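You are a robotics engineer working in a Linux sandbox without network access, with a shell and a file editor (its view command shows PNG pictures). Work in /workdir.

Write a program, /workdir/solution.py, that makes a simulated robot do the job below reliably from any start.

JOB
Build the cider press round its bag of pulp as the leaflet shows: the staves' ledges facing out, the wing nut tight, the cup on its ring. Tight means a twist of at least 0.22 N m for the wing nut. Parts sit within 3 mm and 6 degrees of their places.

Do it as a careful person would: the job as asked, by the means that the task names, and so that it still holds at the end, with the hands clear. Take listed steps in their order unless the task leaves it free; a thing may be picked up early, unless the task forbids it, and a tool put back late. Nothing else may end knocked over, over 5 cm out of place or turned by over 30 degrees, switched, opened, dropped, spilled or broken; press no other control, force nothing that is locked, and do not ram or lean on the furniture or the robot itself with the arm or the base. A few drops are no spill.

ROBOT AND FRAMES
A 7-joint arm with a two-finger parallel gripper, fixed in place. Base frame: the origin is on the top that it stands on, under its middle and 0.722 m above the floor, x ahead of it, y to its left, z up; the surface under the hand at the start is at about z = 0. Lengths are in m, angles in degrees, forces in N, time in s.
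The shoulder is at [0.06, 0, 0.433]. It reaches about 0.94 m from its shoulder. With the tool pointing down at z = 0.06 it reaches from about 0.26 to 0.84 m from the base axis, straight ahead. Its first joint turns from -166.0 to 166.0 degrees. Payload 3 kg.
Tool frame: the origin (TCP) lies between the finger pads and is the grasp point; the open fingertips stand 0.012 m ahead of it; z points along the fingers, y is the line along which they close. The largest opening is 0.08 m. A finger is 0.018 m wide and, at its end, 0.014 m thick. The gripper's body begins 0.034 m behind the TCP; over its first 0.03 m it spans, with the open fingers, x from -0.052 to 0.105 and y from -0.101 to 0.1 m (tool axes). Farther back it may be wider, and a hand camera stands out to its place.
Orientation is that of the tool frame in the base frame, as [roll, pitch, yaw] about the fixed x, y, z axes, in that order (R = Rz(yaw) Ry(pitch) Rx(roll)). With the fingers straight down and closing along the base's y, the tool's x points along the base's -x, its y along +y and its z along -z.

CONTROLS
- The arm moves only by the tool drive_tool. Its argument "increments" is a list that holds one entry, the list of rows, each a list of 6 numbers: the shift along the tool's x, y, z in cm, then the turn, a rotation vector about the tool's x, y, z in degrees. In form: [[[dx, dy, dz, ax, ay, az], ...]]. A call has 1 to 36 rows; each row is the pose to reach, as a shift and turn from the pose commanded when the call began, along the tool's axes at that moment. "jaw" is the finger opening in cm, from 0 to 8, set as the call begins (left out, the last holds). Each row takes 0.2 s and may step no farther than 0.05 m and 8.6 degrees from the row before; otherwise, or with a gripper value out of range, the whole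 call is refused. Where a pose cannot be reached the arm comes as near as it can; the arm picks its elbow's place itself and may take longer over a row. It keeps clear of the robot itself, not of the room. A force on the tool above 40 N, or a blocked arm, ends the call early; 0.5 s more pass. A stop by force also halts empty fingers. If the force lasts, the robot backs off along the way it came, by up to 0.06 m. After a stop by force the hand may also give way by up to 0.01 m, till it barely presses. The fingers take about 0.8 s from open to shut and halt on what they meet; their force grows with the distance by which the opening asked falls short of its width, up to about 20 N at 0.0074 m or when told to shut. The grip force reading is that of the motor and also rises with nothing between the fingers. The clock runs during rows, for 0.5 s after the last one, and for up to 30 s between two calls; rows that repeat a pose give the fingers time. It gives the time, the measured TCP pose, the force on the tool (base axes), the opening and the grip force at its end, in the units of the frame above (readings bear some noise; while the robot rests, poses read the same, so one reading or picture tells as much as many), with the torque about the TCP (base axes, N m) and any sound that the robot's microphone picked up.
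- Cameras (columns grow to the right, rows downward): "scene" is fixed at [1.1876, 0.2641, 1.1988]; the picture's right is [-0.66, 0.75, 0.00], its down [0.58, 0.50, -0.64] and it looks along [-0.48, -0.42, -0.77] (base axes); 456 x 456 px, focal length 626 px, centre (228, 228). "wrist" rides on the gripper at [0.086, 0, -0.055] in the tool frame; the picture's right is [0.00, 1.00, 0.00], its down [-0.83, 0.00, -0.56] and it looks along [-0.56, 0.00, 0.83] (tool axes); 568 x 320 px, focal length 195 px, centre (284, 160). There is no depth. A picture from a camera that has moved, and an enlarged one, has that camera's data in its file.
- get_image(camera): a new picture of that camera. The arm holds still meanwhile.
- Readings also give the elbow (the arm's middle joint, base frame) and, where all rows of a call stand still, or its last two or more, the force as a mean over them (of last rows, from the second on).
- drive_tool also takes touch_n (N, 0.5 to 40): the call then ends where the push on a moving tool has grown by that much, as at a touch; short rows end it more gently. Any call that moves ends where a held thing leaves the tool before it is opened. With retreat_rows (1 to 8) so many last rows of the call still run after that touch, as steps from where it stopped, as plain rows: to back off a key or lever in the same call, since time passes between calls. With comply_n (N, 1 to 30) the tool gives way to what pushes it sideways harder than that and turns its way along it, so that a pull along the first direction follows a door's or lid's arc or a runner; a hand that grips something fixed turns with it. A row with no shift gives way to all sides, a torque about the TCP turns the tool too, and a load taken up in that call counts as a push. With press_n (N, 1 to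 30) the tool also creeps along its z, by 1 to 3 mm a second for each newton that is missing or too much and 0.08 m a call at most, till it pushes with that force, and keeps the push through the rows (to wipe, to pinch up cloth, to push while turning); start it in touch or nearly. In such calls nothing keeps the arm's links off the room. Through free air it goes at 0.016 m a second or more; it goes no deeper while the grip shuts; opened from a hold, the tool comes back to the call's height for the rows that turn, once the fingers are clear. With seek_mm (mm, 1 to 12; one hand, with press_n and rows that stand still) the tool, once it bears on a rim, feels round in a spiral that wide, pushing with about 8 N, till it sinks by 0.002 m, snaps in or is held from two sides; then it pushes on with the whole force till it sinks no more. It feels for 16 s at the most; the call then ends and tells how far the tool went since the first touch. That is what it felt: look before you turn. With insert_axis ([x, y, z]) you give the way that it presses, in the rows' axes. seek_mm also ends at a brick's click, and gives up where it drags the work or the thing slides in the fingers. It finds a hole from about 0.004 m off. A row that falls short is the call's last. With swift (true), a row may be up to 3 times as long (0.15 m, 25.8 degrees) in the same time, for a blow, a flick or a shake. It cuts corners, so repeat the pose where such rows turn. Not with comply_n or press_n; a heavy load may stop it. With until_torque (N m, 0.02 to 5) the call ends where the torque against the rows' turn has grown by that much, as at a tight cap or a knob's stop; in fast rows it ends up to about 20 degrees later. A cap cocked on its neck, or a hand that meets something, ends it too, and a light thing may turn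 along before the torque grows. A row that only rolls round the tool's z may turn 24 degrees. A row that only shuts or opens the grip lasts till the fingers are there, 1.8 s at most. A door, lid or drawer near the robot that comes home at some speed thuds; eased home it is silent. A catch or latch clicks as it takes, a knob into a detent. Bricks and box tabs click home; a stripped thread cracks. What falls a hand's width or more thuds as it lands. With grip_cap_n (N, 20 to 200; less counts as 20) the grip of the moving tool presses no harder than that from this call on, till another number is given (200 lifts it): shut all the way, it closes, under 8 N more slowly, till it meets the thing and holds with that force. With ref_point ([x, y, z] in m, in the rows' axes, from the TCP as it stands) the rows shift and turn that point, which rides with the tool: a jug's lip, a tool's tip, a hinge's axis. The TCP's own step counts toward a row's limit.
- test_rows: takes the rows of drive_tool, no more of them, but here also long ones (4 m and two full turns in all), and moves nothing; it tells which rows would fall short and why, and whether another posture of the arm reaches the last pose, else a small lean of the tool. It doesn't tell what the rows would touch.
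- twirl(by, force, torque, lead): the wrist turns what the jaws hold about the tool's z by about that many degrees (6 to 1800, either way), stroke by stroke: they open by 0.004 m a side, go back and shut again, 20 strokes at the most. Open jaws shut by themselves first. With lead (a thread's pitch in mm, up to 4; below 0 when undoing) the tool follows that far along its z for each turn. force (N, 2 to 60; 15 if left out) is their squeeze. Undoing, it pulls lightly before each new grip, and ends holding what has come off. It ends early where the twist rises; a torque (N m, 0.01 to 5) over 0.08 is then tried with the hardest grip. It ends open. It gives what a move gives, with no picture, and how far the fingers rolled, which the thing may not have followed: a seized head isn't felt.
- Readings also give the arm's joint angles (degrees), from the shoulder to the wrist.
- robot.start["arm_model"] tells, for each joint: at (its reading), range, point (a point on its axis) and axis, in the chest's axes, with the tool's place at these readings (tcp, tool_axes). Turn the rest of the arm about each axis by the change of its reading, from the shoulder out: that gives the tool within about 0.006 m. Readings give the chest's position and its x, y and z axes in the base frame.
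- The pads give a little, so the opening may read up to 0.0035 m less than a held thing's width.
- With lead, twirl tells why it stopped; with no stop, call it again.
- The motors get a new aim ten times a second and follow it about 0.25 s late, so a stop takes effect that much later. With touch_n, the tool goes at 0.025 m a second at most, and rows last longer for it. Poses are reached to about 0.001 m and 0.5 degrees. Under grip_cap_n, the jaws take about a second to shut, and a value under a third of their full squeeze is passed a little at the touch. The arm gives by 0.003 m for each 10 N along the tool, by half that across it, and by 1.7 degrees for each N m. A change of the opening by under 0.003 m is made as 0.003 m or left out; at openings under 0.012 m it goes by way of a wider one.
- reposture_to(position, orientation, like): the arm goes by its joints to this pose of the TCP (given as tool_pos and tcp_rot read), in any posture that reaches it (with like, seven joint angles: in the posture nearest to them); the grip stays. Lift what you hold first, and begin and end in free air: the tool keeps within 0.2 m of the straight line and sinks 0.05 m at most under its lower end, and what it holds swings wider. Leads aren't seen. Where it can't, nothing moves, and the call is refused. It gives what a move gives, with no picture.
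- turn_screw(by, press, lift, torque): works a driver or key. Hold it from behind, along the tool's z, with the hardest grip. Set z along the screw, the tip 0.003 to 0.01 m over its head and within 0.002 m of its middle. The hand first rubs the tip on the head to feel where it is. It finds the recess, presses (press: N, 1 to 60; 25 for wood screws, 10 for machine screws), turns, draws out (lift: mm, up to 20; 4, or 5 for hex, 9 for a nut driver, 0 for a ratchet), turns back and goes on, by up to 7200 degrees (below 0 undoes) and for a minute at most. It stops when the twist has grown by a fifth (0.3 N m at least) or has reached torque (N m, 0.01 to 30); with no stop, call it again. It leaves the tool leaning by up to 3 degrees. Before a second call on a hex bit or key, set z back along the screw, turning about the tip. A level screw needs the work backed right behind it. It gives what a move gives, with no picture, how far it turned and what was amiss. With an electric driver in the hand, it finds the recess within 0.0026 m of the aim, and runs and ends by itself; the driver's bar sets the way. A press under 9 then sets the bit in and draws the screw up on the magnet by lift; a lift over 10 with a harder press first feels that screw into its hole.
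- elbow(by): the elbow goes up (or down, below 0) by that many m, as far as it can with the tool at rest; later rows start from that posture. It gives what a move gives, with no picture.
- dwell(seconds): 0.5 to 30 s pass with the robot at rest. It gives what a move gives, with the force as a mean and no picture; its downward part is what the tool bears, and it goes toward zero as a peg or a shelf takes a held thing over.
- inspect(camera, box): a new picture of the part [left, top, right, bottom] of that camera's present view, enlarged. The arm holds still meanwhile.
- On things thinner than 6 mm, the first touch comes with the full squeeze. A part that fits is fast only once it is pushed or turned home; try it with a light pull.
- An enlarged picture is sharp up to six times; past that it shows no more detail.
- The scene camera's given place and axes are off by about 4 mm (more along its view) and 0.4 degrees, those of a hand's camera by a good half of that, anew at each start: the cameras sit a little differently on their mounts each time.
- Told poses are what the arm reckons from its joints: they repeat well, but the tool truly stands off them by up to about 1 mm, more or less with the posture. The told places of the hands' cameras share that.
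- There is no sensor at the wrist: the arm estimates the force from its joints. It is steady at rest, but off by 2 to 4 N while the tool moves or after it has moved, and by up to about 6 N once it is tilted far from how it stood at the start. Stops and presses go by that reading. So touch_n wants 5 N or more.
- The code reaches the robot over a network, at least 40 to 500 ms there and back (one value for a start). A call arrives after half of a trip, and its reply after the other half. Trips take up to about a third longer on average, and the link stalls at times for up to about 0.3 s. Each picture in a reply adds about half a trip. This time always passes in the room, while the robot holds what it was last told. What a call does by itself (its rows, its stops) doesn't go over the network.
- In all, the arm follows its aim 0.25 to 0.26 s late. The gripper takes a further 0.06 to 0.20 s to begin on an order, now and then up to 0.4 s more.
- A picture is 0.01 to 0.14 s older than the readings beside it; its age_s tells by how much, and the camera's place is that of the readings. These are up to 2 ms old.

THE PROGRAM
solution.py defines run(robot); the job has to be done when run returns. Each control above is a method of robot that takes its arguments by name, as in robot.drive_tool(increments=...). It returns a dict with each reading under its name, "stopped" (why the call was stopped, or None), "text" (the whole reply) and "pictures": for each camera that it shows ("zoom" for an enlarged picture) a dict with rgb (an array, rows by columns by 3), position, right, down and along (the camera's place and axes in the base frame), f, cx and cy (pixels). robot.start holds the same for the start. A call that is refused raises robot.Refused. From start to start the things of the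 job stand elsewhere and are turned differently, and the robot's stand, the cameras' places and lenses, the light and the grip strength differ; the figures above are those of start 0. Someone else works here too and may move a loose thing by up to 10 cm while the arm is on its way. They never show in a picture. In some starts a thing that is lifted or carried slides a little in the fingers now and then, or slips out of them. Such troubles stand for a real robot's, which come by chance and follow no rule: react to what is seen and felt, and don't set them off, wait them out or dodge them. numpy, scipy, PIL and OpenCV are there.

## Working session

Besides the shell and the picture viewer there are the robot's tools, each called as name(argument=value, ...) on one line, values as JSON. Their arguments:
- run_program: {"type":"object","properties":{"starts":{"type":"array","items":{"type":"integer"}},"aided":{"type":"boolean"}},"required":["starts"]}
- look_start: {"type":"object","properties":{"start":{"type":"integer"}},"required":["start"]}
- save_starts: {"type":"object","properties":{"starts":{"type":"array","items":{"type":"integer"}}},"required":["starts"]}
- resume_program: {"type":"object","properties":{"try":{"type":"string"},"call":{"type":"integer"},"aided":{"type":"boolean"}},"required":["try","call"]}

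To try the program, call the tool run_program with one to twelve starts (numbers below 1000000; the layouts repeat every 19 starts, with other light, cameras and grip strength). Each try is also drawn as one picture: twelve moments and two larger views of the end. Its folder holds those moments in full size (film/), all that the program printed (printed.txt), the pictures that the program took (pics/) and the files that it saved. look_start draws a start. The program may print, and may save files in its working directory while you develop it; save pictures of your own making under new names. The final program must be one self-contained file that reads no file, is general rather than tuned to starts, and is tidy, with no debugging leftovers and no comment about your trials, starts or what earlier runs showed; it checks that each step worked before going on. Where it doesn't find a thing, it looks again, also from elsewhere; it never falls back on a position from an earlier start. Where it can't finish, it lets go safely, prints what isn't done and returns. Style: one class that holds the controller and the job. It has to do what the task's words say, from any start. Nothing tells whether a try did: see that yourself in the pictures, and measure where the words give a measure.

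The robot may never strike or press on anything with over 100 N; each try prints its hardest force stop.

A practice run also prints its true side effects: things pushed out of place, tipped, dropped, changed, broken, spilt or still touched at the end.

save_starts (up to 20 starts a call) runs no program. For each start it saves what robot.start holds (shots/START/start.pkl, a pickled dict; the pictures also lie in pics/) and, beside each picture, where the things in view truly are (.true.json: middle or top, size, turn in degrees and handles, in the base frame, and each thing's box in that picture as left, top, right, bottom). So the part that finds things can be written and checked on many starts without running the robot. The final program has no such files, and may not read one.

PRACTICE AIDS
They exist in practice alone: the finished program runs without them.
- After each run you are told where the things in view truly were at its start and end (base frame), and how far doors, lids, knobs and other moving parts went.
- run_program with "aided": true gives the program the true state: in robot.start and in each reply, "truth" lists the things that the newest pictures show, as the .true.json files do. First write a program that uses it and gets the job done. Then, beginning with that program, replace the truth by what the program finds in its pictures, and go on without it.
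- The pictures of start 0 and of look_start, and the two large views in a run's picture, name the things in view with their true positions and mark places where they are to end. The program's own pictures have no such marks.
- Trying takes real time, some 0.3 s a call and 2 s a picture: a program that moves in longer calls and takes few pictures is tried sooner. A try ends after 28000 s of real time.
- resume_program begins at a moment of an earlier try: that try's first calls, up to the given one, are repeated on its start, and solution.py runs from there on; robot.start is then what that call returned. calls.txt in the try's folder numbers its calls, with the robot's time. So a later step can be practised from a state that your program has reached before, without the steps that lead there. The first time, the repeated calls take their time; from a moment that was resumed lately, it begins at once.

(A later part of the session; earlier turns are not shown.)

run_program(starts=[14,18,17])

```text
start 14: the program crashed; ended at 84 s after 53 calls; force stops 1, the hardest at 40 N; side effects: cp stave5 is still touched; cp base is still touched; picture: runs/012_start14/film.png
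truly, at the start (base frame, m): press stand middle [0.517, 0.089, 0.12], turned -134.0 degrees; stave middle [0.619, 0.295, 0.062], turned 150.0 degrees; stave middle [0.502, 0.256, 0.062], turned -168.0 degrees; stave middle [0.435, 0.331, 0.016], turned -85.0 degrees; stave middle [0.731, 0.102, 0.062], turned -117.0 degrees; stave middle [0.618, 0.222, 0.062], turned 116.0 degrees; stave middle [0.791, 0.428, 0.062], turned 69.0 degrees; stave middle [0.662, 0.025, 0.062], turned -51.0 degrees; stave middle [0.378, 0.271, 0.007], turned 36.0 degrees; hoop middle [0.828, 0.286, 0.017], turned 54.0 degrees; half plate middle [0.322, 0.117, 0.023], turned -111.0 degrees; half plate middle [0.333, -0.022, 0.023], turned -58.0 degrees; packing block middle [0.373, -0.061, 0.019], turned -134.0 degrees; packing block middle [0.411, -0.098, 0.019], turned -134.0 degrees; iron disc middle [0.342, -0.173, 0.015], turned -15.0 degrees; enamel cup middle [0.479, -0.109, 0.027], turned -111.0 degrees
truly, at the end (base frame, m): press stand middle [0.501, 0.086, 0.12], turned -136.0 degrees; stave middle [0.618, 0.295, 0.062], turned 150.0 degrees; stave middle [0.501, 0.256, 0.062], turned -168.0 degrees; stave middle [0.435, 0.331, 0.016], turned -85.0 degrees; stave middle [0.729, 0.102, 0.062], turned -117.0 degrees; stave middle [0.584, 0.111, 0.16], turned 59.0 degrees; stave middle [0.79, 0.428, 0.062], turned 70.0 degrees; stave middle [0.66, 0.025, 0.062], turned -51.0 degrees; stave middle [0.378, 0.271, 0.007], turned 36.0 degrees; hoop middle [0.827, 0.286, 0.017], turned 54.0 degrees; half plate middle [0.321, 0.117, 0.023], turned -111.0 degrees; half plate middle [0.332, -0.022, 0.023], turned -58.0 degrees; packing block middle [0.372, -0.062, 0.019], turned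 -134.0 degrees; packing block middle [0.41, -0.099, 0.019], turned -134.0 degrees; iron disc middle [0.341, -0.173, 0.015], turned -15.0 degrees; enamel cup middle [0.478, -0.11, 0.027], turned -111.0 degrees
38.  11.  66.  41.] [ 65. -11. -26. 138.  10.  66.  42.] None
mat [0.59 0.02 0.  ] 45.76 [0.75, 2763.58] [ 0.001  -0.001   0.0029 -0.0019 -0.0022  0.0051]
stand [0.75] []
hoop [0.75] []
half plate [0.81, 0.71] []
wing nut [0.8] []
cup [0.67] []
disc [0.82] []
block [0.8, 0.72] []
stave [0.83, 0.81, 0.75, 0.75, 0.73, 0.73, 0.72, 0.69] [[0.25, False]]
stand [535.1 108.6   9.5][  -0.1   -0.1 -134.3] [0.71, 1857.53] [ 0.0014 -0.0002  0.0024  0.0006 -0.0025  0.0046]
== 60.9 stave seat [617.  223.2   9.7][ 0.5  0.  26.3] grip [ 1.5  0.  95. ][180.  10.   0.] [  24.   44.   -3.  104.    2.   42. -186.] [-54.  26.  49. 148. -56.  14.   0.]
   swing off 3.12 [  23.   34.   -1.  103.    0.   53. -185.] [  25.   34.   -4.  103.    2.   53. -186.] None
confirm stave [617.6 222.8  10.9][-0.   0.3 25.5] moved [0.0014, 1.02] support 0.8 46.66
   [view 1]
  feel None short [-0.    0.34 -0.45] force [1.8 0.2 2. ]
  gripped 0.0319 0.0318 20.4 [2.  0.2 2.1]
  lifted None 0.0319 [ 1.8  0.3 -1.3] [-0.04 -0.14  0.08]
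  held stave change [ 1.9  -0.42  1.8  10.64  8.78  3.81] support [0.78] 44.99
   [view 2]
   swing off 27.55 [ -17.   31.   32.  123.  -21.   48. -119.] [-36.  35.  46. 128. -29.  49. -92.] the force on the tool passed its limit at 40 N (the readings are from after the stop); the commanded pose is now the measured one
## state 1 time 83.5 cpu 15
Traceback (most recent call last):
  File "solution.py", line 1476, in run
    job.build()
    ~~~~~~~~~^^
  File "solution.py", line 1469, in build
    self.fit_part(seat)
    ~~~~~~~~~~~~~^^^^^^
  File "solution.py", line 1455, in fit_part
    self.insert(move)
    ~~~~~~~~~~~^^^^^^
  File "solution.py", line 1407, in insert
    part, way = self.held, self.bring(move)
                           ~~~~~~~~~~^^^^^^
  File "solution.py", line 1399, in bring
    self.travel(move.drop.joints[-1])
    ~~~~~~~~~~~^^^^^^^^^^^^^^^^^^^^^^
  File "solution.py", line 932, in travel
    self.swing_to(posture)
    ~~~~~~~~~~~~~^^^^^^^^^
  File "solution.py", line 958, in swing_to
    raise Mishap(f"the arm was stopped on its way: {self.stopped}")
InterruptedError: the arm was stopped on its way: the force on the tool passed its limit at 40 N (the readings are from after the stop); the commanded pose is now the measured one

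start 18: the program crashed; ended at 103 s after 70 calls; force stops 1, the hardest at 40 N; side effects: cp stave2 is still touched; picture: runs/012_start18/film.png
truly, at the start (base frame, m): press stand middle [0.453, 0.034, 0.12], turned -135.0 degrees; stave middle [0.63, 0.318, 0.062], turned -120.0 degrees; stave middle [0.368, 0.16, 0.062], turned 69.0 degrees; stave middle [0.437, 0.206, 0.062], turned -146.0 degrees; stave middle [0.252, 0.165, 0.016], turned -29.0 degrees; stave middle [0.54, 0.34, 0.062], turned -94.0 degrees; stave middle [0.699, 0.428, 0.062], turned 46.0 degrees; stave middle [0.428, 0.323, 0.016], turned -158.0 degrees; stave middle [0.66, 0.366, 0.062], turned -113.0 degrees; hoop middle [0.797, 0.293, 0.017], turned 20.0 degrees; half plate middle [0.078, -0.241, 0.023], turned -63.0 degrees; half plate middle [0.194, -0.094, 0.023], turned -135.0 degrees; packing block middle [0.281, -0.056, 0.019], turned -80.0 degrees; packing block middle [0.251, 0.051, 0.019], turned 50.0 degrees; iron disc middle [0.38, -0.172, 0.015], turned 23.0 degrees; enamel cup middle [0.19, -0.187, 0.027], turned -135.0 degrees
truly, at the end (base frame, m): press stand middle [0.427, 0.01, 0.12], turned -135.0 degrees; stave middle [0.63, 0.317, 0.062], turned -120.0 degrees; stave middle [0.464, 0.047, 0.248], turned -46.0 degrees; stave middle [0.437, 0.205, 0.062], turned -146.0 degrees; stave middle [0.252, 0.165, 0.016], turned -29.0 degrees; stave middle [0.539, 0.339, 0.062], turned -94.0 degrees; stave middle [0.699, 0.428, 0.062], turned 46.0 degrees; stave middle [0.428, 0.323, 0.016], turned -158.0 degrees; stave middle [0.66, 0.365, 0.062], turned -113.0 degrees; hoop middle [0.797, 0.292, 0.017], turned 20.0 degrees; half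 plate middle [0.078, -0.242, 0.023], turned -63.0 degrees; half plate middle [0.194, -0.094, 0.023], turned -135.0 degrees; packing block middle [0.279, -0.059, 0.019], turned -77.0 degrees; packing block middle [0.251, 0.05, 0.019], turned 50.0 degrees; enamel cup middle [0.19, -0.187, 0.027], turned -135.0 degrees; wing nut middle [0.285, -0.263, 0.022], turned 23.0 degrees
  9. 130.   8.  72.  18.] [ 41.  -4.   4. 130.   7.  72.  18.] None
mat [ 0.52 -0.03  0.  ] 44.66 [0.8, 3363.12] [ 0.0008  0.0009 -0.0006  0.0006 -0.0012  0.004 ]
stand [0.83] []
hoop [0.82] []
half plate [0.85, 0.83] []
wing nut [0.83] []
cup [0.81] []
disc [0.86] []
block [0.86, 0.86] []
stave [0.89, 0.86, 0.82, 0.81, 0.8, 0.8, 0.79, 0.79] [[0.63, True], [0.64, True]]
stand [471.8  52.8   9.5][  -0.     0.  -135.4] [0.86, 1872.07] [ 0.0006  0.0013 -0.0011  0.0019 -0.0009  0.0038]
== 61.4 stave seat [367.5 159.5   9.3][  0.1  -0.  -20.1] grip [ 6.  0. 95.][180.   0.   0.] [ 14.  34.  19. 132. 145. -19.  84.] [-88. -45. 105. 154.  79.  45. -96.]
   swing off 4.78 [  4.   8.  -0. 117.  86.  42.  25.] [ -0.   8.   5. 117.  86.  41.  25.] None
confirm stave [367.8 159.4   8.8][ -0.2  -0.1 -20.1] moved [0.0006, 0.3] support 0.86 40.72
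   [view 1]
  feel None short [0.49 0.89 0.31] force [-1.5 -0.5  0.7]
  gripped 0.0319 0.0318 41.9 [-0.6 -0.1 -0.6]
  lifted None 0.0319 [-0.2 -0.1 -0.2] [-0.02  0.05  0.04]
  held stave change [-0.07 -2.14 -0.8   4.15 -4.88  2.09] support [0.86] 47.01
   [view 2]
refused [ -3.2  27.   38.8 134.3 143.6 -29.   85.4] [-24.94 -26.81  89.99 153.35 138.58 -14.36  36.2 ] it found no way there; nothing moved
   swing off 4.49 [-10.   0.  60. 144. 141. -22.  60.] [-14.   0.  64. 144. 141. -22.  61.] None
   swing off 5.62 [-75. -78.  80. 155.  76.  83. -95.] [-76. -83.  80. 155.  78.  88. -96.] None
  held stave change [-1.58  0.19 -1.93  4.28 45.78 30.56] support [0.2, 0.18] 43.6
   [view 3]
  stand moved [-0.4   0.52  0.27 -0.82 -0.36  3.29] support 0.21 347.37
## state 1 time 102.5 cpu 21
Traceback (most recent call last):
  File "solution.py", line 1476, in run
    job.build()
    ~~~~~~~~~^^
  File "solution.py", line 1469, in build
    self.fit_part(seat)
    ~~~~~~~~~~~~~^^^^^^
  File "solution.py", line 1455, in fit_part
    self.insert(move)
    ~~~~~~~~~~~^^^^^^
  File "solution.py", line 1409, in insert
    self.line_up(way[0])
    ~~~~~~~~~~~~^^^^^^^^
  File "solution.py", line 1386, in line_up
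    self.measure_held(1.0)
    ~~~~~~~~~~~~~~~~~^^^^^
  File "solution.py", line 1309, in measure_held
    raise Mishap(f"the {part.name} slipped out of the fingers")
InterruptedError: the stave slipped out of the fingers

start 17: the program crashed; ended at 702 s after 477 calls; force stops 1, the hardest at 40 N; side effects: cp plate2 is still touched; cp base is still touched; cp hoop is still touched; picture: runs/012_start17/film.png
truly, at the start (base frame, m): press stand middle [0.299, 0.347, 0.12], turned -90.0 degrees; stave middle [0.181, 0.775, 0.062], turned -155.0 degrees; stave middle [0.161, 0.699, 0.062], turned 162.0 degrees; stave middle [0.29, 0.772, 0.062], turned 180.0 degrees; stave middle [0.337, 0.516, 0.062], turned 5.0 degrees; stave middle [0.234, 0.501, 0.062], turned -33.0 degrees; stave middle [0.282, 0.808, 0.062], turned -99.0 degrees; stave middle [0.067, 0.77, 0.007], turned -99.0 degrees; stave middle [0.171, 0.368, 0.062], turned -118.0 degrees; hoop middle [0.422, 0.695, 0.017], turned -108.0 degrees; half plate middle [0.209, 0.156, 0.023], turned -90.0 degrees; half plate middle [0.122, 0.27, 0.021], turned 128.0 degrees; packing block middle [0.301, 0.14, 0.019], turned -90.0 degrees; packing block middle [0.281, -0.017, 0.019], turned -166.0 degrees; iron disc middle [0.256, -0.104, 0.015], turned 113.0 degrees; enamel cup middle [0.406, -0.031, 0.027], turned 100.0 degrees
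truly, at the end (base frame, m): press stand middle [0.363, 0.405, 0.124], turned -84.0 degrees; stave middle [0.397, 0.478, 0.129], turned 141.0 degrees; stave middle [0.303, 0.428, 0.131], turned -84.0 degrees; stave middle [0.405, 0.394, 0.133], turned 51.0 degrees; stave middle [0.355, 0.49, 0.129], turned -174.0 degrees; stave middle [0.42, 0.438, 0.131], turned 96.0 degrees; stave middle [0.284, 0.81, 0.062], turned -99.0 degrees; stave middle [0.044, 0.439, 0.007], turned 171.0 degrees; stave middle [0.369, 0.374, 0.133], turned 6.0 degrees; hoop middle [0.364, 0.437, 0.162], turned 84.0 degrees; half plate middle [0.21, 0.158, 0.023], turned -90.0 degrees; half plate middle [0.285, 0.373, 0.164], turned -164.0 degrees; packing block middle [0.302, 0.142, 0.019], turned -90.0 degrees; packing block middle [0.282, -0.015, 0.019], turned -166.0 degrees; iron disc middle [0.257, -0.102, 0.015], turned 113.0 degrees; enamel cup middle [0.407, -0.029, 0.027], turned 100.0 degrees
short [-0.77 -0.6   5.21] force [ 0.   0.  -0.5]
  seated? [-0.77 -0.6   1.21]
  stand moved [-0.2  -0.02  0.02 -0.74 -1.38  0.73] support 0.89 250.83
   [view 115]
  in seat [  0.5   0.5 148.9][   0.3    0.5 -180. ] 0.0012 0.62 0.76 97.24
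## state 9 time 672.1 cpu 71
== 672.1 half plate seat [142.9 248.1  12. ][ -9.3   8.2 127.7] grip [ 26. -28.  34.][-180.    0.  -90.] [110.  42. -16. 138. 150.  -3.  90.] [-18.  25.  68. 150. -53.  30.  96.]
   swing off 3.77 [ 54.  19.  25. 131.  64.  13. -55.] [ 58.  18.  22. 131.  65.  14. -56.] None
   swing off 3.8 [103.  23.  -6. 145. 144. -17.  94.] [105.  23.  -8. 145. 147. -17.  90.] None
confirm half plate [143.2 248.9  10.4][ -9.5   7.1 127.9] moved [0.0018, 1.16] support 0.87 68.39
   [view 116]
  feel None short [0.55 0.8  0.16] force [ 0.  -0.5  1.8]
  gripped 0.013 0.014 21.6 [ 0.3 -0.7  1.8]
  lifted None 0.013 [-1.7 -0.5 -1.7] [ 0.22 -0.33  0.15]
  held half plate change [ 0.21 -0.72  0.22  4.   -0.09 -3.67] support [0.82] 28.41
   [view 117]
   swing off 3.26 [ 19.  21.  42. 147.  53.   6.  84.] [ 18.  22.  42. 146.  50.   7.  86.] None
   swing off 97.27 [ 18.  21.  43. 148.  44.   7.  89.] [-41.  34.  92. 151. -54.  45.  96.] the force on the tool passed its limit at 40 N (the readings are from after the stop); the commanded pose is now the measured one
## state 10 time 701.7 cpu 77
Traceback (most recent call last):
  File "solution.py", line 1476, in run
    job.build()
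    ~~~~~~~~~^^
  File "solution.py", line 1469, in build
    self.fit_part(seat)
    ~~~~~~~~~~~~~^^^^^^
  File "solution.py", line 1455, in fit_part
    self.insert(move)
    ~~~~~~~~~~~^^^^^^
  File "solution.py", line 1407, in insert
    part, way = self.held, self.bring(move)
                           ~~~~~~~~~~^^^^^^
  File "solution.py", line 1399, in bring
    self.travel(move.drop.joints[-1])
    ~~~~~~~~~~~^^^^^^^^^^^^^^^^^^^^^^
  File "solution.py", line 932, in travel
    self.swing_to(posture)
    ~~~~~~~~~~~~~^^^^^^^^^
  File "solution.py", line 958, in swing_to
    raise Mishap(f"the arm was stopped on its way: {self.stopped}")
InterruptedError: the arm was stopped on its way: the force on the tool passed its limit at 40 N (the readings are from after the stop); the commanded pose is now the measured one
```

```bash
cd /workdir && grep -v '\[view\|swing off\|stand moved\|held stave' runs/012_start17/printed.txt | cut -c1-190 | tail -n +10 | grep -v "^  lifted\|^  gripped\|feel None"
```

```text
stand [299.4 375.4   9.3][ -0.    0.1 -90.1] [0.83, 1776.43] [-0.0016 -0.0016 -0.0025  0.0016 -0.0027  0.0008]
== 52.3 stave seat [171.3 368.9   9.5][ -0.1  -0.3 152.2] grip [ 1.5  0.  95. ][180.  30.   0.] [  46.   30.   31.  142.  -70.   47. -192.] [ -26.   39.   52.  145. -134.    1.   60.]
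confirm stave [172.2 368.5   8.3][  0.1   0.4 151.5] moved [0.0015, 1.0] support 0.88 48.37
refused [  1.6   7.9  56.2 130.  -92.3  27.3 -72.4] [  -6.7    -1.     38.05  141.72 -112.96   -9.78   50.35] it found no way there; nothing moved
refused [  -5.8    3.7   50.5  136.  -101.9    9.1  -12.1] [  -6.7    -1.     38.05  141.72 -112.96   -9.78   50.35] it found no way there; nothing moved
  line up [-0.05 -0.06  0.73] [-0.65 -0.01 -0.17]
  feel stopped in row 26: TOUCH short [-0.2   0.89  4.92] force [-0.2  0.2  1.9]
  seated? [-0.2   0.89  0.92]
  in seat [61.4  0.1 66. ][-0.2  0.3 -0.5] 0.0012 0.63 0.84 46.5
## state 1 time 103.6 cpu 17
== 103.6 stave seat [234.1 501.7   9.8][  -0.1   -0.1 -122.5] grip [ 1.5  0.  95. ][180.   0.   0.] [ 72.  34.  -1. 128.   2.  18.  12.] [  57.   19.   -5.  140.    4.   21. -132.]
confirm stave [234.4 501.2   9.2][  -0.     0.  -122.4] moved [0.0008, 0.18] support 0.84 47.75
  line up [-0.82 -0.14 -0.53] [-0.1  -0.29 -0.26]
  line up [ 0.59 -0.22 -0.63] [-0.09 -0.32 -0.18]
  line up [-0.48 -0.37  0.13] [0.01 0.44 0.11]
  line up [ 0.24  0.25 -0.31] [-0.02 -0.36 -0.34]
  feel stopped in row 10: TOUCH short [-1.31  0.17 20.26] force [ 0.4 -0.3  0.8]
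  seated? [-1.31  0.17 16.26]
  line up [0.73 0.29 0.18] [ 0.28  0.4  -0.01]
  line up [ 0.15 -0.07 -0.31] [-0.17  0.05  0.21]
  feel stopped in row 26: TOUCH short [-1.12 -0.25  4.59] force [-0.2 -0.1  0.2]
  seated? [-1.12 -0.25  0.59]
  in seat [-0.1 61.  66.4][ 0.  -0.2 90.2] 0.0014 0.25 0.61 41.75
## state 2 time 155.6 cpu 19
== 155.6 stave seat [337.2 516.5   9.1][ -0.1  -0.2 -85.3] grip [ 1.5  0.  99. ][180.   0.   0.] [ 59.  39.   3. 117.  -4.  25. -30.] [  23.   25.   35.  135.  -32.   27. -186.]
confirm stave [337.9 515.5  10. ][  0.    0.2 -85.4] moved [0.0014, 0.44] support 0.7 47.51
  line up [ 0.2   0.26 -0.19] [0.19 0.07 0.03]
  feel stopped in row 9: TOUCH short [ 0.26  0.14 20.27] force [-0.4  0.1  1.2]
  seated? [ 0.26  0.14 16.27]
  line up [ 0.15 -1.2   0.16] [-0.36 -0.09  0.17]
  line up [-0.45  0.74  0.23] [ 0.28  0.25 -0.06]
  line up [-0.34  0.03 -0.12] [ 0.1   0.33 -0.13]
  feel stopped in row 24: TOUCH short [-0.14 -0.23  4.57] force [ 0.1 -0.6  1.9]
  seated? [-0.14 -0.23  0.57]
  in seat [-61.8  -0.1  66. ][   0.4   -0.6 -179.9] 0.0015 0.75 0.76 41.29
## state 3 time 199.8 cpu 20
== 199.8 stave seat [160.9 699.6   9.6][ 0.2 -0.1 72.5] grip [ 6.  0. 95.][180.   0.   0.] [  85.   56.   -4.   83.    6.   42. -174.] [  2.  24.  54. 149. -51.  25. 102.]
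confirm stave [162.3 700.    9.9][-0.   0.1 71.8] moved [0.0015, 0.77] support 0.81 47.49
  line up [-1.09  0.46  0.32] [-0.02  0.36 -0.09]
  line up [ 0.09 -0.39  0.01] [-0.43 -0.05 -0.32]
  feel stopped in row 27: TOUCH short [-0.66  0.1   4.58] force [-0.7 -0.6  2.2]
  seated? [-0.66  0.1   0.58]
  in seat [ -0.1 -60.5  65.4][  0.   -0.4 -90.3] 0.0005 0.47 0.65 42.49
## state 4 time 239.9 cpu 21
== 239.9 stave stage [289.9 772.6   9.5][ 0.2 -0.2 90.2] grip [-2.  0. 95.][-180.   10. -180.] [ 70.  71.   4.  56.  -1.  44. -18.] [  85.   29.    6.  139.    6.   21. -156.]
confirm stave [290.9 771.    8.4][ 0.1  0.1 87.4] moved [0.0022, 2.73] support 0.76 34.85
  feel stopped in row 10: TOUCH short [-0.01  0.04  2.25] force [0.9 0.1 0.4]
confirm stave [ 45.6 439.3  -2.2][   0.2    0.  -118.9] moved [0.0017, 0.99] support 0.78 40.43
== 269.4 stave seat [ 45.6 439.3  -2.2][   0.2    0.  -118.9] grip [ 6.  0. 95.][180.   0.   0.] [ 93.  28.  -1. 145.   2.   6.  30.] [ -7.  23.  48. 146. -45.  25. -54.]
confirm stave [ 44.9 440.1  -1.3][  -0.1   -0.4 -119.1] moved [0.0013, 0.49] support 0.85 48.82
  line up [-0.48  1.37  0.3 ] [0.3  0.26 0.03]
  line up [-0.11 -0.28 -0.23] [-0.21  0.06  0.31]
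  feel stopped in row 26: TOUCH short [-0.29 -0.02  4.58] force [ 0.9 -0.7  0.2]
  seated? [-0.29 -0.02  0.58]
  in seat [43.7 43.4 66.1][ 0.  -0.3 45.5] 0.0014 0.57 0.76 41.61
## state 5 time 310.0 cpu 25
== 310.0 stave seat [181.4 776.    9.1][ -0.1  -0.3 115.9] grip [ 6.  0. 99.][180.   0.   0.] [  67.   80.   34.   43.  -38.   64. -204.] [  54.   21.    2.  135.   -2.   24. -168.]
confirm stave [182.3 775.5   8.2][ -0.1   0.1 115.6] moved [0.0014, 0.53] support 0.65 43.26
  line up [0.55 0.34 0.01] [ 0.26 -0.25  0.28]
  line up [-0.25 -0.12  0.11] [-0.02  0.01 -0.49]
  feel stopped in row 26: TOUCH short [-0.77 -0.64  5.34] force [0.1 0.5 1.5]
  seated? [-0.77 -0.64  1.34]
  in seat [-43.3  43.3  67. ][ -0.   -0.2 134.7] 0.002 0.39 0.64 42.15
## state 6 time 343.9 cpu 26
== 343.9 stave stage [118.4 762.4   6.9][105.8  88.9 -82.6] grip [-9.5  0.  50. ][ 0. 90.  0.] [ 92.  87.  -6.  36.   7.  58. -84.] [ 92.  43.  -0. 138.  -1.  -1.  72.]
confirm stave [119.8 761.8   5.2][  42.6   89.2 -145.9] moved [0.0022, 1.03] support 0.88 51.22
  feel stopped in row 9: TOUCH short [-1.23 -0.18  2.79] force [ 0.6 -0.2  2. ]
confirm stave [ -5.9 420.5   5.1][-35.8  89.3 -14.3] moved [0.0013, 0.82] support 0.89 51.07
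== 372.5 stave stage [ -5.9 420.5   5.1][-35.8  89.3 -14.3] grip [-9.5  0.  72. ][180. -90.   0.] [  91.   43.   -1.  137.   -4.    0. -108.] [  91.   44.    0.  135.   -2.    2. -168.]
confirm stave [ -5.5 420.1   4.5][-126.3   89.4 -104.9] moved [0.0008, 0.96] support 0.85 49.53
  feel stopped in row 10: TOUCH short [-0.62 -0.44  2.46] force [ 0.6 -1.4  1.3]
confirm stave [ 36.6 388.2   5.3][12.2 89.6 93.7] moved [0.0012, 0.29] support 0.86 49.04
== 400.8 stave stage [ 36.6 388.2   5.3][12.2 89.6 93.7] grip [-9.5  0.  72. ][180. -90.   0.] [  91.   44.    0.  135.   -2.    1. -168.] [  91.   44.    0.  135.   -2.    2. -168.]
confirm stave [ 36.5 388.3   5.3][ 3.3 89.4 84.8] moved [0.0001, 0.17] support 0.87 49.12
  feel stopped in row 10: TOUCH short [-1.07  0.77  2.5 ] force [ 0.2 -0.2  1.2]
confirm stave [ 35.7 389.3   5.3][-2.6 89.5 78.7] moved [0.0011, 0.41] support 0.85 49.43
== 424.4 stave stage [ 35.7 389.3   5.3][-2.6 89.5 78.7] grip [-9.5  0.  72. ][180. -90.   0.] [  91.   44.   -0.  135.   -2.    1. -168.] [  91.   44.    0.  135.   -2.    2. -168.]
confirm stave [ 35.5 389.1   5.3][-22.4  89.5  58.9] moved [0.0002, 0.16] support 0.86 49.27
  feel stopped in row 9: TOUCH short [-0.42  0.3   2.36] force [-0.2 -1.   1.9]
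confirm stave [ 36.8 389.1   5.2][-4.  89.4 77.6] moved [0.0014, 0.41] support 0.88 49.23
== 447.5 stave stage [ 36.8 389.1   5.2][-4.  89.4 77.6] grip [-9.5  0.  72. ][180. -90.   0.] [  91.   44.   -0.  135.   -2.    1. -168.] [  91.   44.    0.  135.   -2.    2. -168.]
confirm stave [ 36.8 389.1   5.3][-7.8 89.4 73.7] moved [0.0001, 0.0775] support 0.87 49.23
  feel stopped in row 9: TOUCH short [-0.95  0.01  2.61] force [-0.4 -0.5  0.9]
confirm stave [ 36.2 388.6   5.3][ 8.  89.4 89.4] moved [0.0017, 0.81] support 0.85 49.17
== 470.4 stave stage [ 36.2 388.6   5.3][ 8.  89.4 89.4] grip [-9.5  0.  72. ][180. -90.   0.] [  91.   44.    0.  135.   -2.    1. -168.] [  91.   43.   -0.  138.   -2.   -1. -168.]
confirm stave [ 36.  388.6   5.4][-25.3  89.5  56.1] moved [0.0002, 0.31] support 0.86 49.27
  feel stopped in row 10: TOUCH short [-0.4  -0.42  2.14] force [0.4 0.  1.1]
confirm stave [ 36.5 368.2   5.2][-29.   89.4  52.4] moved [0.0012, 0.54] support 0.87 49.27
== 493.6 stave stage [ 36.5 368.2   5.2][-29.   89.4  52.4] grip [-9.5  0.  72. ][180. -90.   0.] [  92.   43.   -1.  138.   -2.   -2. -168.] [  91.   44.    0.  135.   -2.    2. -168.]
confirm stave [ 52.1 472.    5.8][ 12.1  89.4 -86.6] moved [0.1, 179.95] support 0.87 50.17
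a stave lay another way round
== 498.2 stave stage [ 52.1 472.    5.8][ 12.1  89.4 -86.6] grip [-9.5  0.  72. ][180. -60.   0.] [  14.   74.   48.  143. -153.   53.  102.] [93. 57. -1. 90.  2. 92.  0.]
confirm stave [ 53.6 480.4   4.3][ 60.1  89.7 -38.5] moved [0.0086, 0.44] support 0.36 39.59
a stave was not where it had been
## state 7 time 511.6 cpu 49
== 511.6 stave stage [ 52.1 472.    5.8][ 12.1  89.4 -86.6] grip [-9.5  0.  72. ][180. -60.   0.] [  14.   74.   48.  143. -153.   53.  102.] [93. 55. -1. 96.  2. 89.  0.]
confirm stave [ 37.1 370.    3.7][-26.   89.2  55.4] moved [0.1, 179.89] support 0.79 32.41
a stave lay another way round
== 514.4 stave stage [ 37.1 370.    3.7][-26.   89.2  55.4] grip [-9.5  0.  72. ][ 0. 90.  0.] [ 92.  43.  -1. 138.  -2.  -2.  12.] [ 93.  43.  -0. 138.  -1.  -1. -18.]
confirm stave [ 36.4 366.9   4.9][-18.5  89.1  63. ] moved [0.0034, 0.11] support 0.88 51.98
  feel stopped in row 9: TOUCH short [-0.21  0.3   2.12] force [ 0.2 -0.7  1.9]
confirm stave [ 63.5 370.4   5.5][-16.6  89.5  94.7] moved [0.0007, 0.45] support 0.83 52.04
== 541.8 stave stage [ 63.5 370.4   5.5][-16.6  89.5  94.7] grip [-9.5  0.  72. ][180. -90.   0.] [  91.   43.   -1.  138.  -15.   -2. -186.] [  91.   44.    0.  135.   -2.    2. -168.]
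confirm stave [ 25.6 469.4   5.8][  4.5  89.4 -64.4] moved [0.11, 179.92] support 0.8 50.29
a stave lay another way round
== 550.9 stave stage [ 25.6 469.4   5.8][  4.5  89.4 -64.4] grip [-9.5  0.  72. ][-180.   60. -180.] [109.  42. -13. 137. 152.  31.  18.] [  93.   57.   -1.   90.    2.   92. -180.]
confirm stave [ 63.2 372.    5.9][-151.3   89.9  -40.1] moved [0.1, 179.91] support 0.75 48.72
a stave lay another way round
== 561.2 stave stage [ 63.2 372.    5.9][-151.3   89.9  -40.1] grip [-9.5  0.  72. ][180. -90.   0.] [  90.   43.   -0.  138.  -15.   -1. -186.] [  91.   44.    0.  135.   -2.    2. -168.]
confirm stave [ 25.4 469.2   5.6][ 11.3  89.4 -57.6] moved [0.1, 179.94] support 0.82 50.03
a stave lay another way round
== 571.9 stave stage [ 25.4 469.2   5.6][ 11.3  89.4 -57.6] grip [-9.5  0.  72. ][180. -90.   0.] [ 91.  42.  -3. 143. -16.  -5.  -6.] [  91.   43.   -0.  138.   -2.   -1. -168.]
confirm stave [ 63.2 370.7   5.3][ 29.4  89.4 140.7] moved [0.11, 179.91] support 0.86 50.3
a stave lay another way round
== 580.2 stave stage [ 63.2 370.7   5.3][ 29.4  89.4 140.7] grip [-9.5  0.  72. ][180. -90.   0.] [  90.   43.    0.  138.  -16.   -2. -186.] [  91.   44.    0.  135.   -2.    2. -168.]
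confirm stave [ 63.4 371.7   5.5][-13.6  89.3  97.6] moved [0.0011, 0.5] support 0.84 49.28
  feel stopped in row 9: TOUCH short [-0.16 -0.91  2.1 ] force [-0.4  0.1  0.7]
confirm stave [ 36.6 388.1   5.1][-23.4  89.5  57.7] moved [0.0016, 0.61] support 0.86 49.32
== 607.1 stave stage [ 36.6 388.1   5.1][-23.4  89.5  57.7] grip [-9.5  0.  72. ][180. -90.   0.] [  92.   44.   -0.  135.   -2.    1. -168.] [  91.   44.    0.  135.   -2.    2. -168.]
confirm stave [ 36.6 388.2   5.1][-13.5  89.4  67.7] moved [0.0001, 0.11] support 0.87 49.22
  feel stopped in row 10: TOUCH short [-0.2  -0.39  2.37] force [-0.8 -0.1  0. ]
confirm stave [ 36.3 388.4   5.3][ 26.2  89.4 107.3] moved [0.0012, 0.5] support 0.86 49.23
## state 8 time 630.9 cpu 69
== 630.9 hoop seat [422.2 695.4   9.8][  -0.     0.6 -117.3] grip [83.  0. 17.][180.  10.   0.] [62. 62.  0. 89. -0. 19.  0.] [  44.   26.   19.  126.  -20.   40. -192.]
confirm hoop [422.5 694.8   8.7][  -0.     0.3 -107.6] moved [0.0013, 9.69] support 0.76 122.93
  held hoop change [-0.42  0.73 -0.44 -0.93  6.26 -1.74] support [0.76] 45.85
  held hoop change [-0.14  0.25  0.01 -1.88  0.24  4.6 ] support [0.76] 46.54
  held hoop change [-0.17 -0.15 -0.07  1.06 -0.39 -3.64] support [0.73] 35.83
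  line up [0.43 0.4  0.8 ] [-0.04  0.17 -0.04]
  held hoop change [-0.03 -0.01 -0.01  0.53  0.15 -0.29] support [0.73] 35.83
  line up [-0.44  0.02  0.06] [-0.05  0.11  0.  ]
  held hoop change [ 0.01 -0.15  0.01 -0.38  0.04 -1.64] support [0.72] 36.1
  line up [-0.26  0.11 -0.12] [ 0.12 -0.59  0.11]
  feel stopped in row 32: TOUCH short [-0.77 -0.6   5.21] force [ 0.   0.  -0.5]
  seated? [-0.77 -0.6   1.21]
  in seat [  0.5   0.5 148.9][   0.3    0.5 -180. ] 0.0012 0.62 0.76 97.24
## state 9 time 672.1 cpu 71
== 672.1 half plate seat [142.9 248.1  12. ][ -9.3   8.2 127.7] grip [ 26. -28.  34.][-180.    0.  -90.] [110.  42. -16. 138. 150.  -3.  90.] [-18.  25.  68. 150. -53.  30.  96.]
confirm half plate [143.2 248.9  10.4][ -9.5   7.1 127.9] moved [0.0018, 1.16] support 0.87 68.39
  held half plate change [ 0.21 -0.72  0.22  4.   -0.09 -3.67] support [0.82] 28.41
## state 10 time 701.7 cpu 77
Traceback (most recent call last):
  File "solution.py", line 1476, in run
    job.build()
    ~~~~~~~~~^^
  File "solution.py", line 1469, in build
    self.fit_part(seat)
    ~~~~~~~~~~~~~^^^^^^
  File "solution.py", line 1455, in fit_part
    self.insert(move)
    ~~~~~~~~~~~^^^^^^
  File "solution.py", line 1407, in insert
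    part, way = self.held, self.bring(move)
                           ~~~~~~~~~~^^^^^^
  File "solution.py", line 1399, in bring
    self.travel(move.drop.joints[-1])
    ~~~~~~~~~~~^^^^^^^^^^^^^^^^^^^^^^
  File "solution.py", line 932, in travel
    self.swing_to(posture)
    ~~~~~~~~~~~~~^^^^^^^^^
  File "solution.py", line 958, in swing_to
    raise Mishap(f"the arm was stopped on its way: {self.stopped}")
InterruptedError: the arm was stopped on its way: the force on the tool passed its limit at 40 N (the readings are from after the stop); the commanded pose is now the measured one
```

View /workdir/runs/012_start17/film.png

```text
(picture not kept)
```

```bash
cd /workdir
python3 - <<'E'
p='dev/p6_control.py'; s=open(p).read()
a=s.index('    def way_is_free('); b=s.index('    def raised(')
s=s[:a]+'''    def freedom(self, joints, clutter):
        """Free space round the arm, the hand and its load in each posture."""
        return np.minimum(self.air(link_poses(joints)[:, 7], clutter), self.arm_room(joints, clutter) + 0.012)

    def way_is_free(self, chain, clutter):
        """Whether the way through the postures keeps its distance, or at least gains it near its two ends."""
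        joints = np.concatenate([np.linspace(a, b, int(np.abs(b - a).max() / 2) + 3) for a, b in zip(chain, chain[1:])])
        places = link_poses(joints)[:, 7, :3, 3]
        gone = np.linalg.norm(places[:, None] - places[[0, -1]], axis=2)
        needed = np.minimum(0.022, (self.freedom(joints[[0, -1]], clutter) - 0.003 + 0.1 * gone).min(1))
        return all((self.freedom(joints[rows], clutter) >= needed[rows]).all() for rows in (np.s_[::7], np.s_[:]))

'''+s[b:]
s=s.replace('''            chain = [start, *between, end]
            if all(self.way_is_free(a, b, clutter) for a, b in zip(chain, chain[1:])):
                return chain[1:]
''','''            if self.way_is_free([start, *between, end], clutter):
                return [*between, end]
''')
open(p,'w').write(s)
E
cat > dev/x_socket.py <<'E'


def _exp(self, move):
    part, way = self.held, self.bring(move)
    for off in [(0,0),(1.2,0),(-1.2,0),(0,1.2),(0,-1.2),(2,0),(-2,0),(0,2),(0,-2)]:
        o = shift(off[0]*MM, off[1]*MM)
        self.line_up(way[0] @ o @ shift(z=-0.002))
        home = self.stand.pose @ way[-1] @ o @ inverse(self.hold)
        out = []
        for h in (18.5, 17.5, 16.5, 15, 13.5, 12):
            self.move(shift(z=h*MM) @ home, stride=0.0007, rest=1)
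            d = inverse(self.stand.pose @ way[-1])[:3,:3]
            out.append("%.1f:%s F%s" % (h, (d @ (self.tool[:3,3]-home[:3,3])*1000).round(1), (d @ self.force).round(0)))
            if self.force[2] > 16: break
        log("EXP", off, *out)
        if off == (0,0):
            log_view("zoom", self.snap(carry(self.stand.pose @ way[-1], box(-9,9,-20,20,10,20)*MM), 0.003), [self.stand], self.things)
        self.move(shift(z=0.024) @ home, stride=0.004)
    raise SystemExit
CiderPress.insert = _exp
E
python3 dev/build.py x_socket
```

```text
1501 lines
```

run_program(starts=[14,0], aided=true)

```text
start 14: the program ran to its end; ended at 272 s after 241 calls; force stops 0; side effects: cp stave5 is still touched; picture: runs/013_start14/film.png
truly, at the start (base frame, m): press stand middle [0.517, 0.089, 0.12], turned -134.0 degrees; stave middle [0.619, 0.295, 0.062], turned 150.0 degrees; stave middle [0.502, 0.256, 0.062], turned -168.0 degrees; stave middle [0.435, 0.331, 0.016], turned -85.0 degrees; stave middle [0.731, 0.102, 0.062], turned -117.0 degrees; stave middle [0.618, 0.222, 0.062], turned 116.0 degrees; stave middle [0.791, 0.428, 0.062], turned 69.0 degrees; stave middle [0.662, 0.025, 0.062], turned -51.0 degrees; stave middle [0.378, 0.271, 0.007], turned 36.0 degrees; hoop middle [0.828, 0.286, 0.017], turned 54.0 degrees; half plate middle [0.322, 0.117, 0.023], turned -111.0 degrees; half plate middle [0.333, -0.022, 0.023], turned -58.0 degrees; packing block middle [0.373, -0.061, 0.019], turned -134.0 degrees; packing block middle [0.411, -0.098, 0.019], turned -134.0 degrees; iron disc middle [0.342, -0.173, 0.015], turned -15.0 degrees; enamel cup middle [0.479, -0.109, 0.027], turned -111.0 degrees
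truly, at the end (base frame, m): press stand middle [0.517, 0.089, 0.12], turned -134.0 degrees; stave middle [0.619, 0.295, 0.062], turned 150.0 degrees; stave middle [0.502, 0.256, 0.062], turned -168.0 degrees; stave middle [0.435, 0.331, 0.016], turned -85.0 degrees; stave middle [0.731, 0.102, 0.062], turned -117.0 degrees; stave middle [0.491, 0.066, 0.151], turned -44.0 degrees; stave middle [0.791, 0.428, 0.062], turned 69.0 degrees; stave middle [0.662, 0.025, 0.062], turned -51.0 degrees; stave middle [0.378, 0.271, 0.007], turned 36.0 degrees; hoop middle [0.828, 0.286, 0.017], turned 54.0 degrees; half plate middle [0.322, 0.117, 0.023], turned -111.0 degrees; half plate middle [0.333, -0.022, 0.023], turned -58.0 degrees; packing block middle [0.373, -0.061, 0.019], turned -134.0 degrees; packing block middle [0.411, -0.098, 0.019], turned -134.0 degrees; iron disc middle [0.342, -0.173, 0.015], turned -15.0 degrees; enamel cup middle [0.479, -0.109, 0.027], turned -111.0 degrees
0.03]
EXP [-2, 0] 18.5:[ 0.5 -0.3 18.8] F[-1. -0.  2.] 17.5:[ 0.3 -0.2 17.6] F[-2.  2.  1.] 16.5:[ 1.  -0.1 17.3] F[1. 1. 4.] 15.0:[ 1.4 -0.1 14.4] F[1. 0. 3.] 13.5:[ 0.7 -0.4 13.6] F[3. 0. 4.] 12.0:[ 0.7 -0.5 12.4] F[-1. -0.  4.]
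  held stave change [-0.22 -0.03 -0.09  1.76  7.83 -2.21] support [0.81] 48.26
   [view 49]
  stand moved [-0.05  0.09  0.09  0.05 -0.46 -0.47] support 0.82 304.24
   [view 50]
  line up [-0.4  -0.87 -0.  ] [-0.28  0.29  0.19]
  held stave change [ 0.22 -0.02  0.08  0.36  2.42  4.04] support [0.81] 48.3
   [view 51]
  stand moved [-0.08 -0.01 -0.02  1.08 -0.46 -0.96] support 0.82 304.94
   [view 52]
  line up [-0.63 -0.03 -0.05] [-0.4   0.42  0.01]
  held stave change [ 0.09  0.09  0.04 -1.33  0.95  0.63] support [0.81] 48.32
   [view 53]
  stand moved [ 0.19  0.1   0.16 -0.51  0.37  0.01] support 0.8 304.44
   [view 54]
  line up [ 0.15 -0.17  0.06] [ 0.02 -0.13 -0.02]
EXP [0, 2] 18.5:[ 0.5  0.1 18.5] F[ 0. -3.  2.] 17.5:[ 0.8 -0.2 17.7] F[-0. -3.  2.] 16.5:[ 0.5 -0.6 16.8] F[-1. -3.  5.] 15.0:[ 0.6 -1.2 14.4] F[0. 1. 3.] 13.5:[ 0.2 -1.1 13. ] F[-0. -2.  2.] 12.0:[ 0.8 -0.7 12.1] F[-1. -2.  2.]
  held stave change [-0.12 -0.02 -0.03  2.18 -4.16  1.48] support [0.8] 48.26
   [view 55]
  stand moved [-0.2   0.03 -0.44  0.41  0.51  0.83] support 0.79 309.25
   [view 56]
  line up [-0.47  0.71 -0.23] [ 0.25 -0.2  -0.15]
  held stave change [-0.09 -0.   -0.03  0.73 -0.09  1.64] support [0.81] 48.25
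   [view 57]
  stand moved [ 0.18 -0.09  0.18 -0.56  0.01 -1.52] support 0.81 305.62
   [view 58]
  line up [ 0.47  0.06 -0.08] [ 0.31 -0.2  -0.15]
  held stave change [ 0.15 -0.04  0.02  0.1   0.85  1.53] support [0.79] 48.27
   [view 59]
  stand moved [-0.07  0.09  0.1   0.3  -0.46  0.7 ] support 0.81 310.84
   [view 60]
  line up [-0.48 -0.08 -0.14] [-0.22  0.38 -0.29]
  held stave change [-0.13  0.08 -0.03 -0.56 -0.57 -4.59] support [0.79] 48.26
   [view 61]
  stand moved [ 0.   -0.18 -0.1  -0.51 -1.02  0.46] support 0.82 304.86
   [view 62]
  line up [ 0.76 -0.52  0.55] [-0.21 -0.09  0.45]
  held stave change [ 0.09 -0.03  0.   -1.99  0.28  1.53] support [0.81] 48.27
   [view 63]
  stand moved [ 0.25  0.05  0.04  0.5   0.13 -0.81] support 0.82 309.46
   [view 64]
  line up [-0.07  0.19 -0.39] [ 0.17 -0.17 -0.11]
EXP [0, -2] 18.5:[ 0.5 -0.2 18.1] F[-2.  1.  3.] 17.5:[ 0.5 -0.1 18. ] F[-2.  0.  7.] 16.5:[ 0.3  0.1 18. ] F[-2.  0.  9.] 15.0:[ 0.2  0.1 18.3] F[-1.  0. 11.] 13.5:[-0.2  0.1 18.2] F[-1.  2. 17.]
## state 1 time 272.0 cpu 19

start 0: the program ran to its end; ended at 266 s after 218 calls; force stops 0; side effects: cp stave2 is still touched; picture: runs/013_start0/film.png
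truly, at the start (base frame, m): press stand middle [0.391, -0.297, 0.12], turned 179.0 degrees; stave middle [0.863, -0.202, 0.062], turned -141.0 degrees; stave middle [0.489, -0.188, 0.062], turned 172.0 degrees; stave middle [0.526, -0.436, 0.062], turned 2.0 degrees; stave middle [0.622, -0.452, 0.062], turned -120.0 degrees; stave middle [0.596, -0.068, 0.007], turned 180.0 degrees; stave middle [0.751, -0.128, 0.053], turned -167.0 degrees; stave middle [0.709, -0.386, 0.062], turned 76.0 degrees; stave middle [0.537, -0.07, 0.007], turned -28.0 degrees; hoop middle [0.816, -0.361, 0.017], turned 86.0 degrees; half plate middle [0.2, -0.204, 0.023], turned 179.0 degrees; half plate middle [0.118, -0.203, 0.023], turned 179.0 degrees; packing block middle [-0.005, -0.281, 0.019], turned -7.0 degrees; packing block middle [0.142, -0.363, 0.019], turned 113.0 degrees; iron disc middle [0.03, -0.181, 0.015], turned 179.0 degrees; enamel cup middle [0.327, -0.141, 0.027], turned -73.0 degrees
truly, at the end (base frame, m): press stand middle [0.391, -0.298, 0.12], turned 179.0 degrees; stave middle [0.863, -0.202, 0.062], turned -141.0 degrees; stave middle [0.359, -0.294, 0.15], turned -92.0 degrees; stave middle [0.526, -0.436, 0.062], turned 2.0 degrees; stave middle [0.622, -0.453, 0.062], turned -120.0 degrees; stave middle [0.596, -0.068, 0.007], turned 180.0 degrees; stave middle [0.751, -0.128, 0.053], turned -167.0 degrees; stave middle [0.709, -0.386, 0.062], turned 76.0 degrees; stave middle [0.537, -0.07, 0.007], turned -28.0 degrees; hoop middle [0.816, -0.361, 0.017], turned 86.0 degrees; half plate middle [0.2, -0.204, 0.023], turned 179.0 degrees; half plate middle [0.118, -0.203, 0.023], turned 179.0 degrees; packing block middle [-0.005, -0.281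, 0.019], turned -7.0 degrees; iron disc middle [0.03, -0.181, 0.015], turned 179.0 degrees; enamel cup middle [0.327, -0.141, 0.027], turned -73.0 degrees; wing nut middle [0.037, -0.338, 0.022], turned 179.0 degrees
 -0.29 -0.05] [ 0.0075 -0.0484 -0.0325]
EXP [-2, 0] 18.5:[ 0.4 -0.  19.1] F[2. 1. 4.] 17.5:[ 0.4 -0.  19.1] F[2. 1. 6.] 16.5:[ 0.4  0.1 19.1] F[ 2. -0.  9.] 15.0:[ 0.3  0.3 19. ] F[ 3. -2. 15.] 13.5:[ 0.1  0.5 19. ] F[ 3. -2. 18.]
  held stave change [-0.14 -0.12 -0.09  4.53  1.76 -0.88] support [0.85] 46.35
   [view 37]
  stand moved [-0.09 -0.05  0.1   0.73  0.09  0.4 ] support 0.87 304.56
   [view 38]
  line up [-0.33  0.15  0.13] [ 0.23  0.03 -0.01]
  held stave change [ 0.06  0.11  0.01 -2.66 -0.6  -4.52] support [0.84] 46.35
   [view 39]
  stand moved [ 0.14 -0.18  0.02  0.76 -0.49  2.01] support 0.86 304.07
   [view 40]
  line up [ 0.46 -0.23 -0.14] [-0.31 -0.24  0.13]
  held stave change [ 0.27 -0.04  0.16  1.28  2.98  1.05] support [0.84] 46.41
   [view 41]
  stand moved [-0.11 -0.17 -0.02 -1.   -0.2  -2.48] support 0.86 301.96
   [view 42]
  line up [-0.35  0.09  0.24] [ 0.21  0.29 -0.29]
EXP [0, 2] 18.5:[-0.  -0.8 18.6] F[ 1. -2.  0.] 17.5:[ 0.  -1.1 18. ] F[ 1. -3.  2.] 16.5:[ 0.2 -1.  17.8] F[ 0. -3.  4.] 15.0:[ 0.3 -1.3 17.3] F[ 1. -5.  8.] 13.5:[ 0.5 -1.2 17.2] F[ 2. -6. 14.] 12.0:[ 0.1 -1.2 11.9] F[ 1. -3.  2.]
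  held stave change [-0.14  0.06 -0.21  7.65  2.81 -2.52] support [0.84] 46.45
   [view 43]
  stand moved [-0.03 -0.04 -0.11  0.75  0.65  1.06] support 0.85 302.69
   [view 44]
  line up [-0.17  1.13 -0.08] [0.37 0.04 0.35]
  held stave change [-0.06 -0.02 -0.02 -1.21 -0.62  0.77] support [0.84] 46.43
   [view 45]
  stand moved [ 0.07  0.35  0.11  2.18 -0.37  4.31] support 0.85 302.74
   [view 46]
  line up [-0.23  0.92  0.05] [ 0.17  0.03 -0.47]
  held stave change [-0.03  0.1   0.01 -2.14 -0.37  7.5 ] support [0.83] 46.42
   [view 47]
  stand moved [-0.17 -0.08 -0.03 -1.11  0.53 -2.64] support 0.85 305.79
   [view 48]
  line up [ 0.44 -0.37  0.16] [-0.27 -0.34 -0.24]
  held stave change [-0.06  0.02 -0.07 -0.93 -0.46 -0.7 ] support [0.85] 46.42
   [view 49]
  stand moved [ 0.1  -0.17 -0.07 -0.6   0.35 -2.22] support 0.87 296.41
   [view 50]
  line up [-0.64 -1.38  0.47] [-0.24  0.32 -0.06]
  held stave change [ 0.16 -0.18  0.07  3.47  1.96 -4.13] support [0.82] 46.46
   [view 51]
  stand moved [ 0.03  0.19  0.04 -0.91 -0.3   1.27] support 0.84 301.53
   [view 52]
  line up [-0.12  0.62 -0.38] [0.33 0.09 0.61]
EXP [0, -2] 18.5:[ 0.3 -0.3 19.1] F[ 1. -2.  3.] 17.5:[ 0.3 -0.2 19.1] F[ 1. -2.  4.] 16.5:[ 0.3 -0.  19. ] F[ 1. -2.  7.] 15.0:[ 0.4  0.5 18.7] F[ 2. -3. 13.] 13.5:[ 0.4  0.9 18.3] F[ 2. -2. 17.]
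## state 1 time 265.6 cpu 20
```

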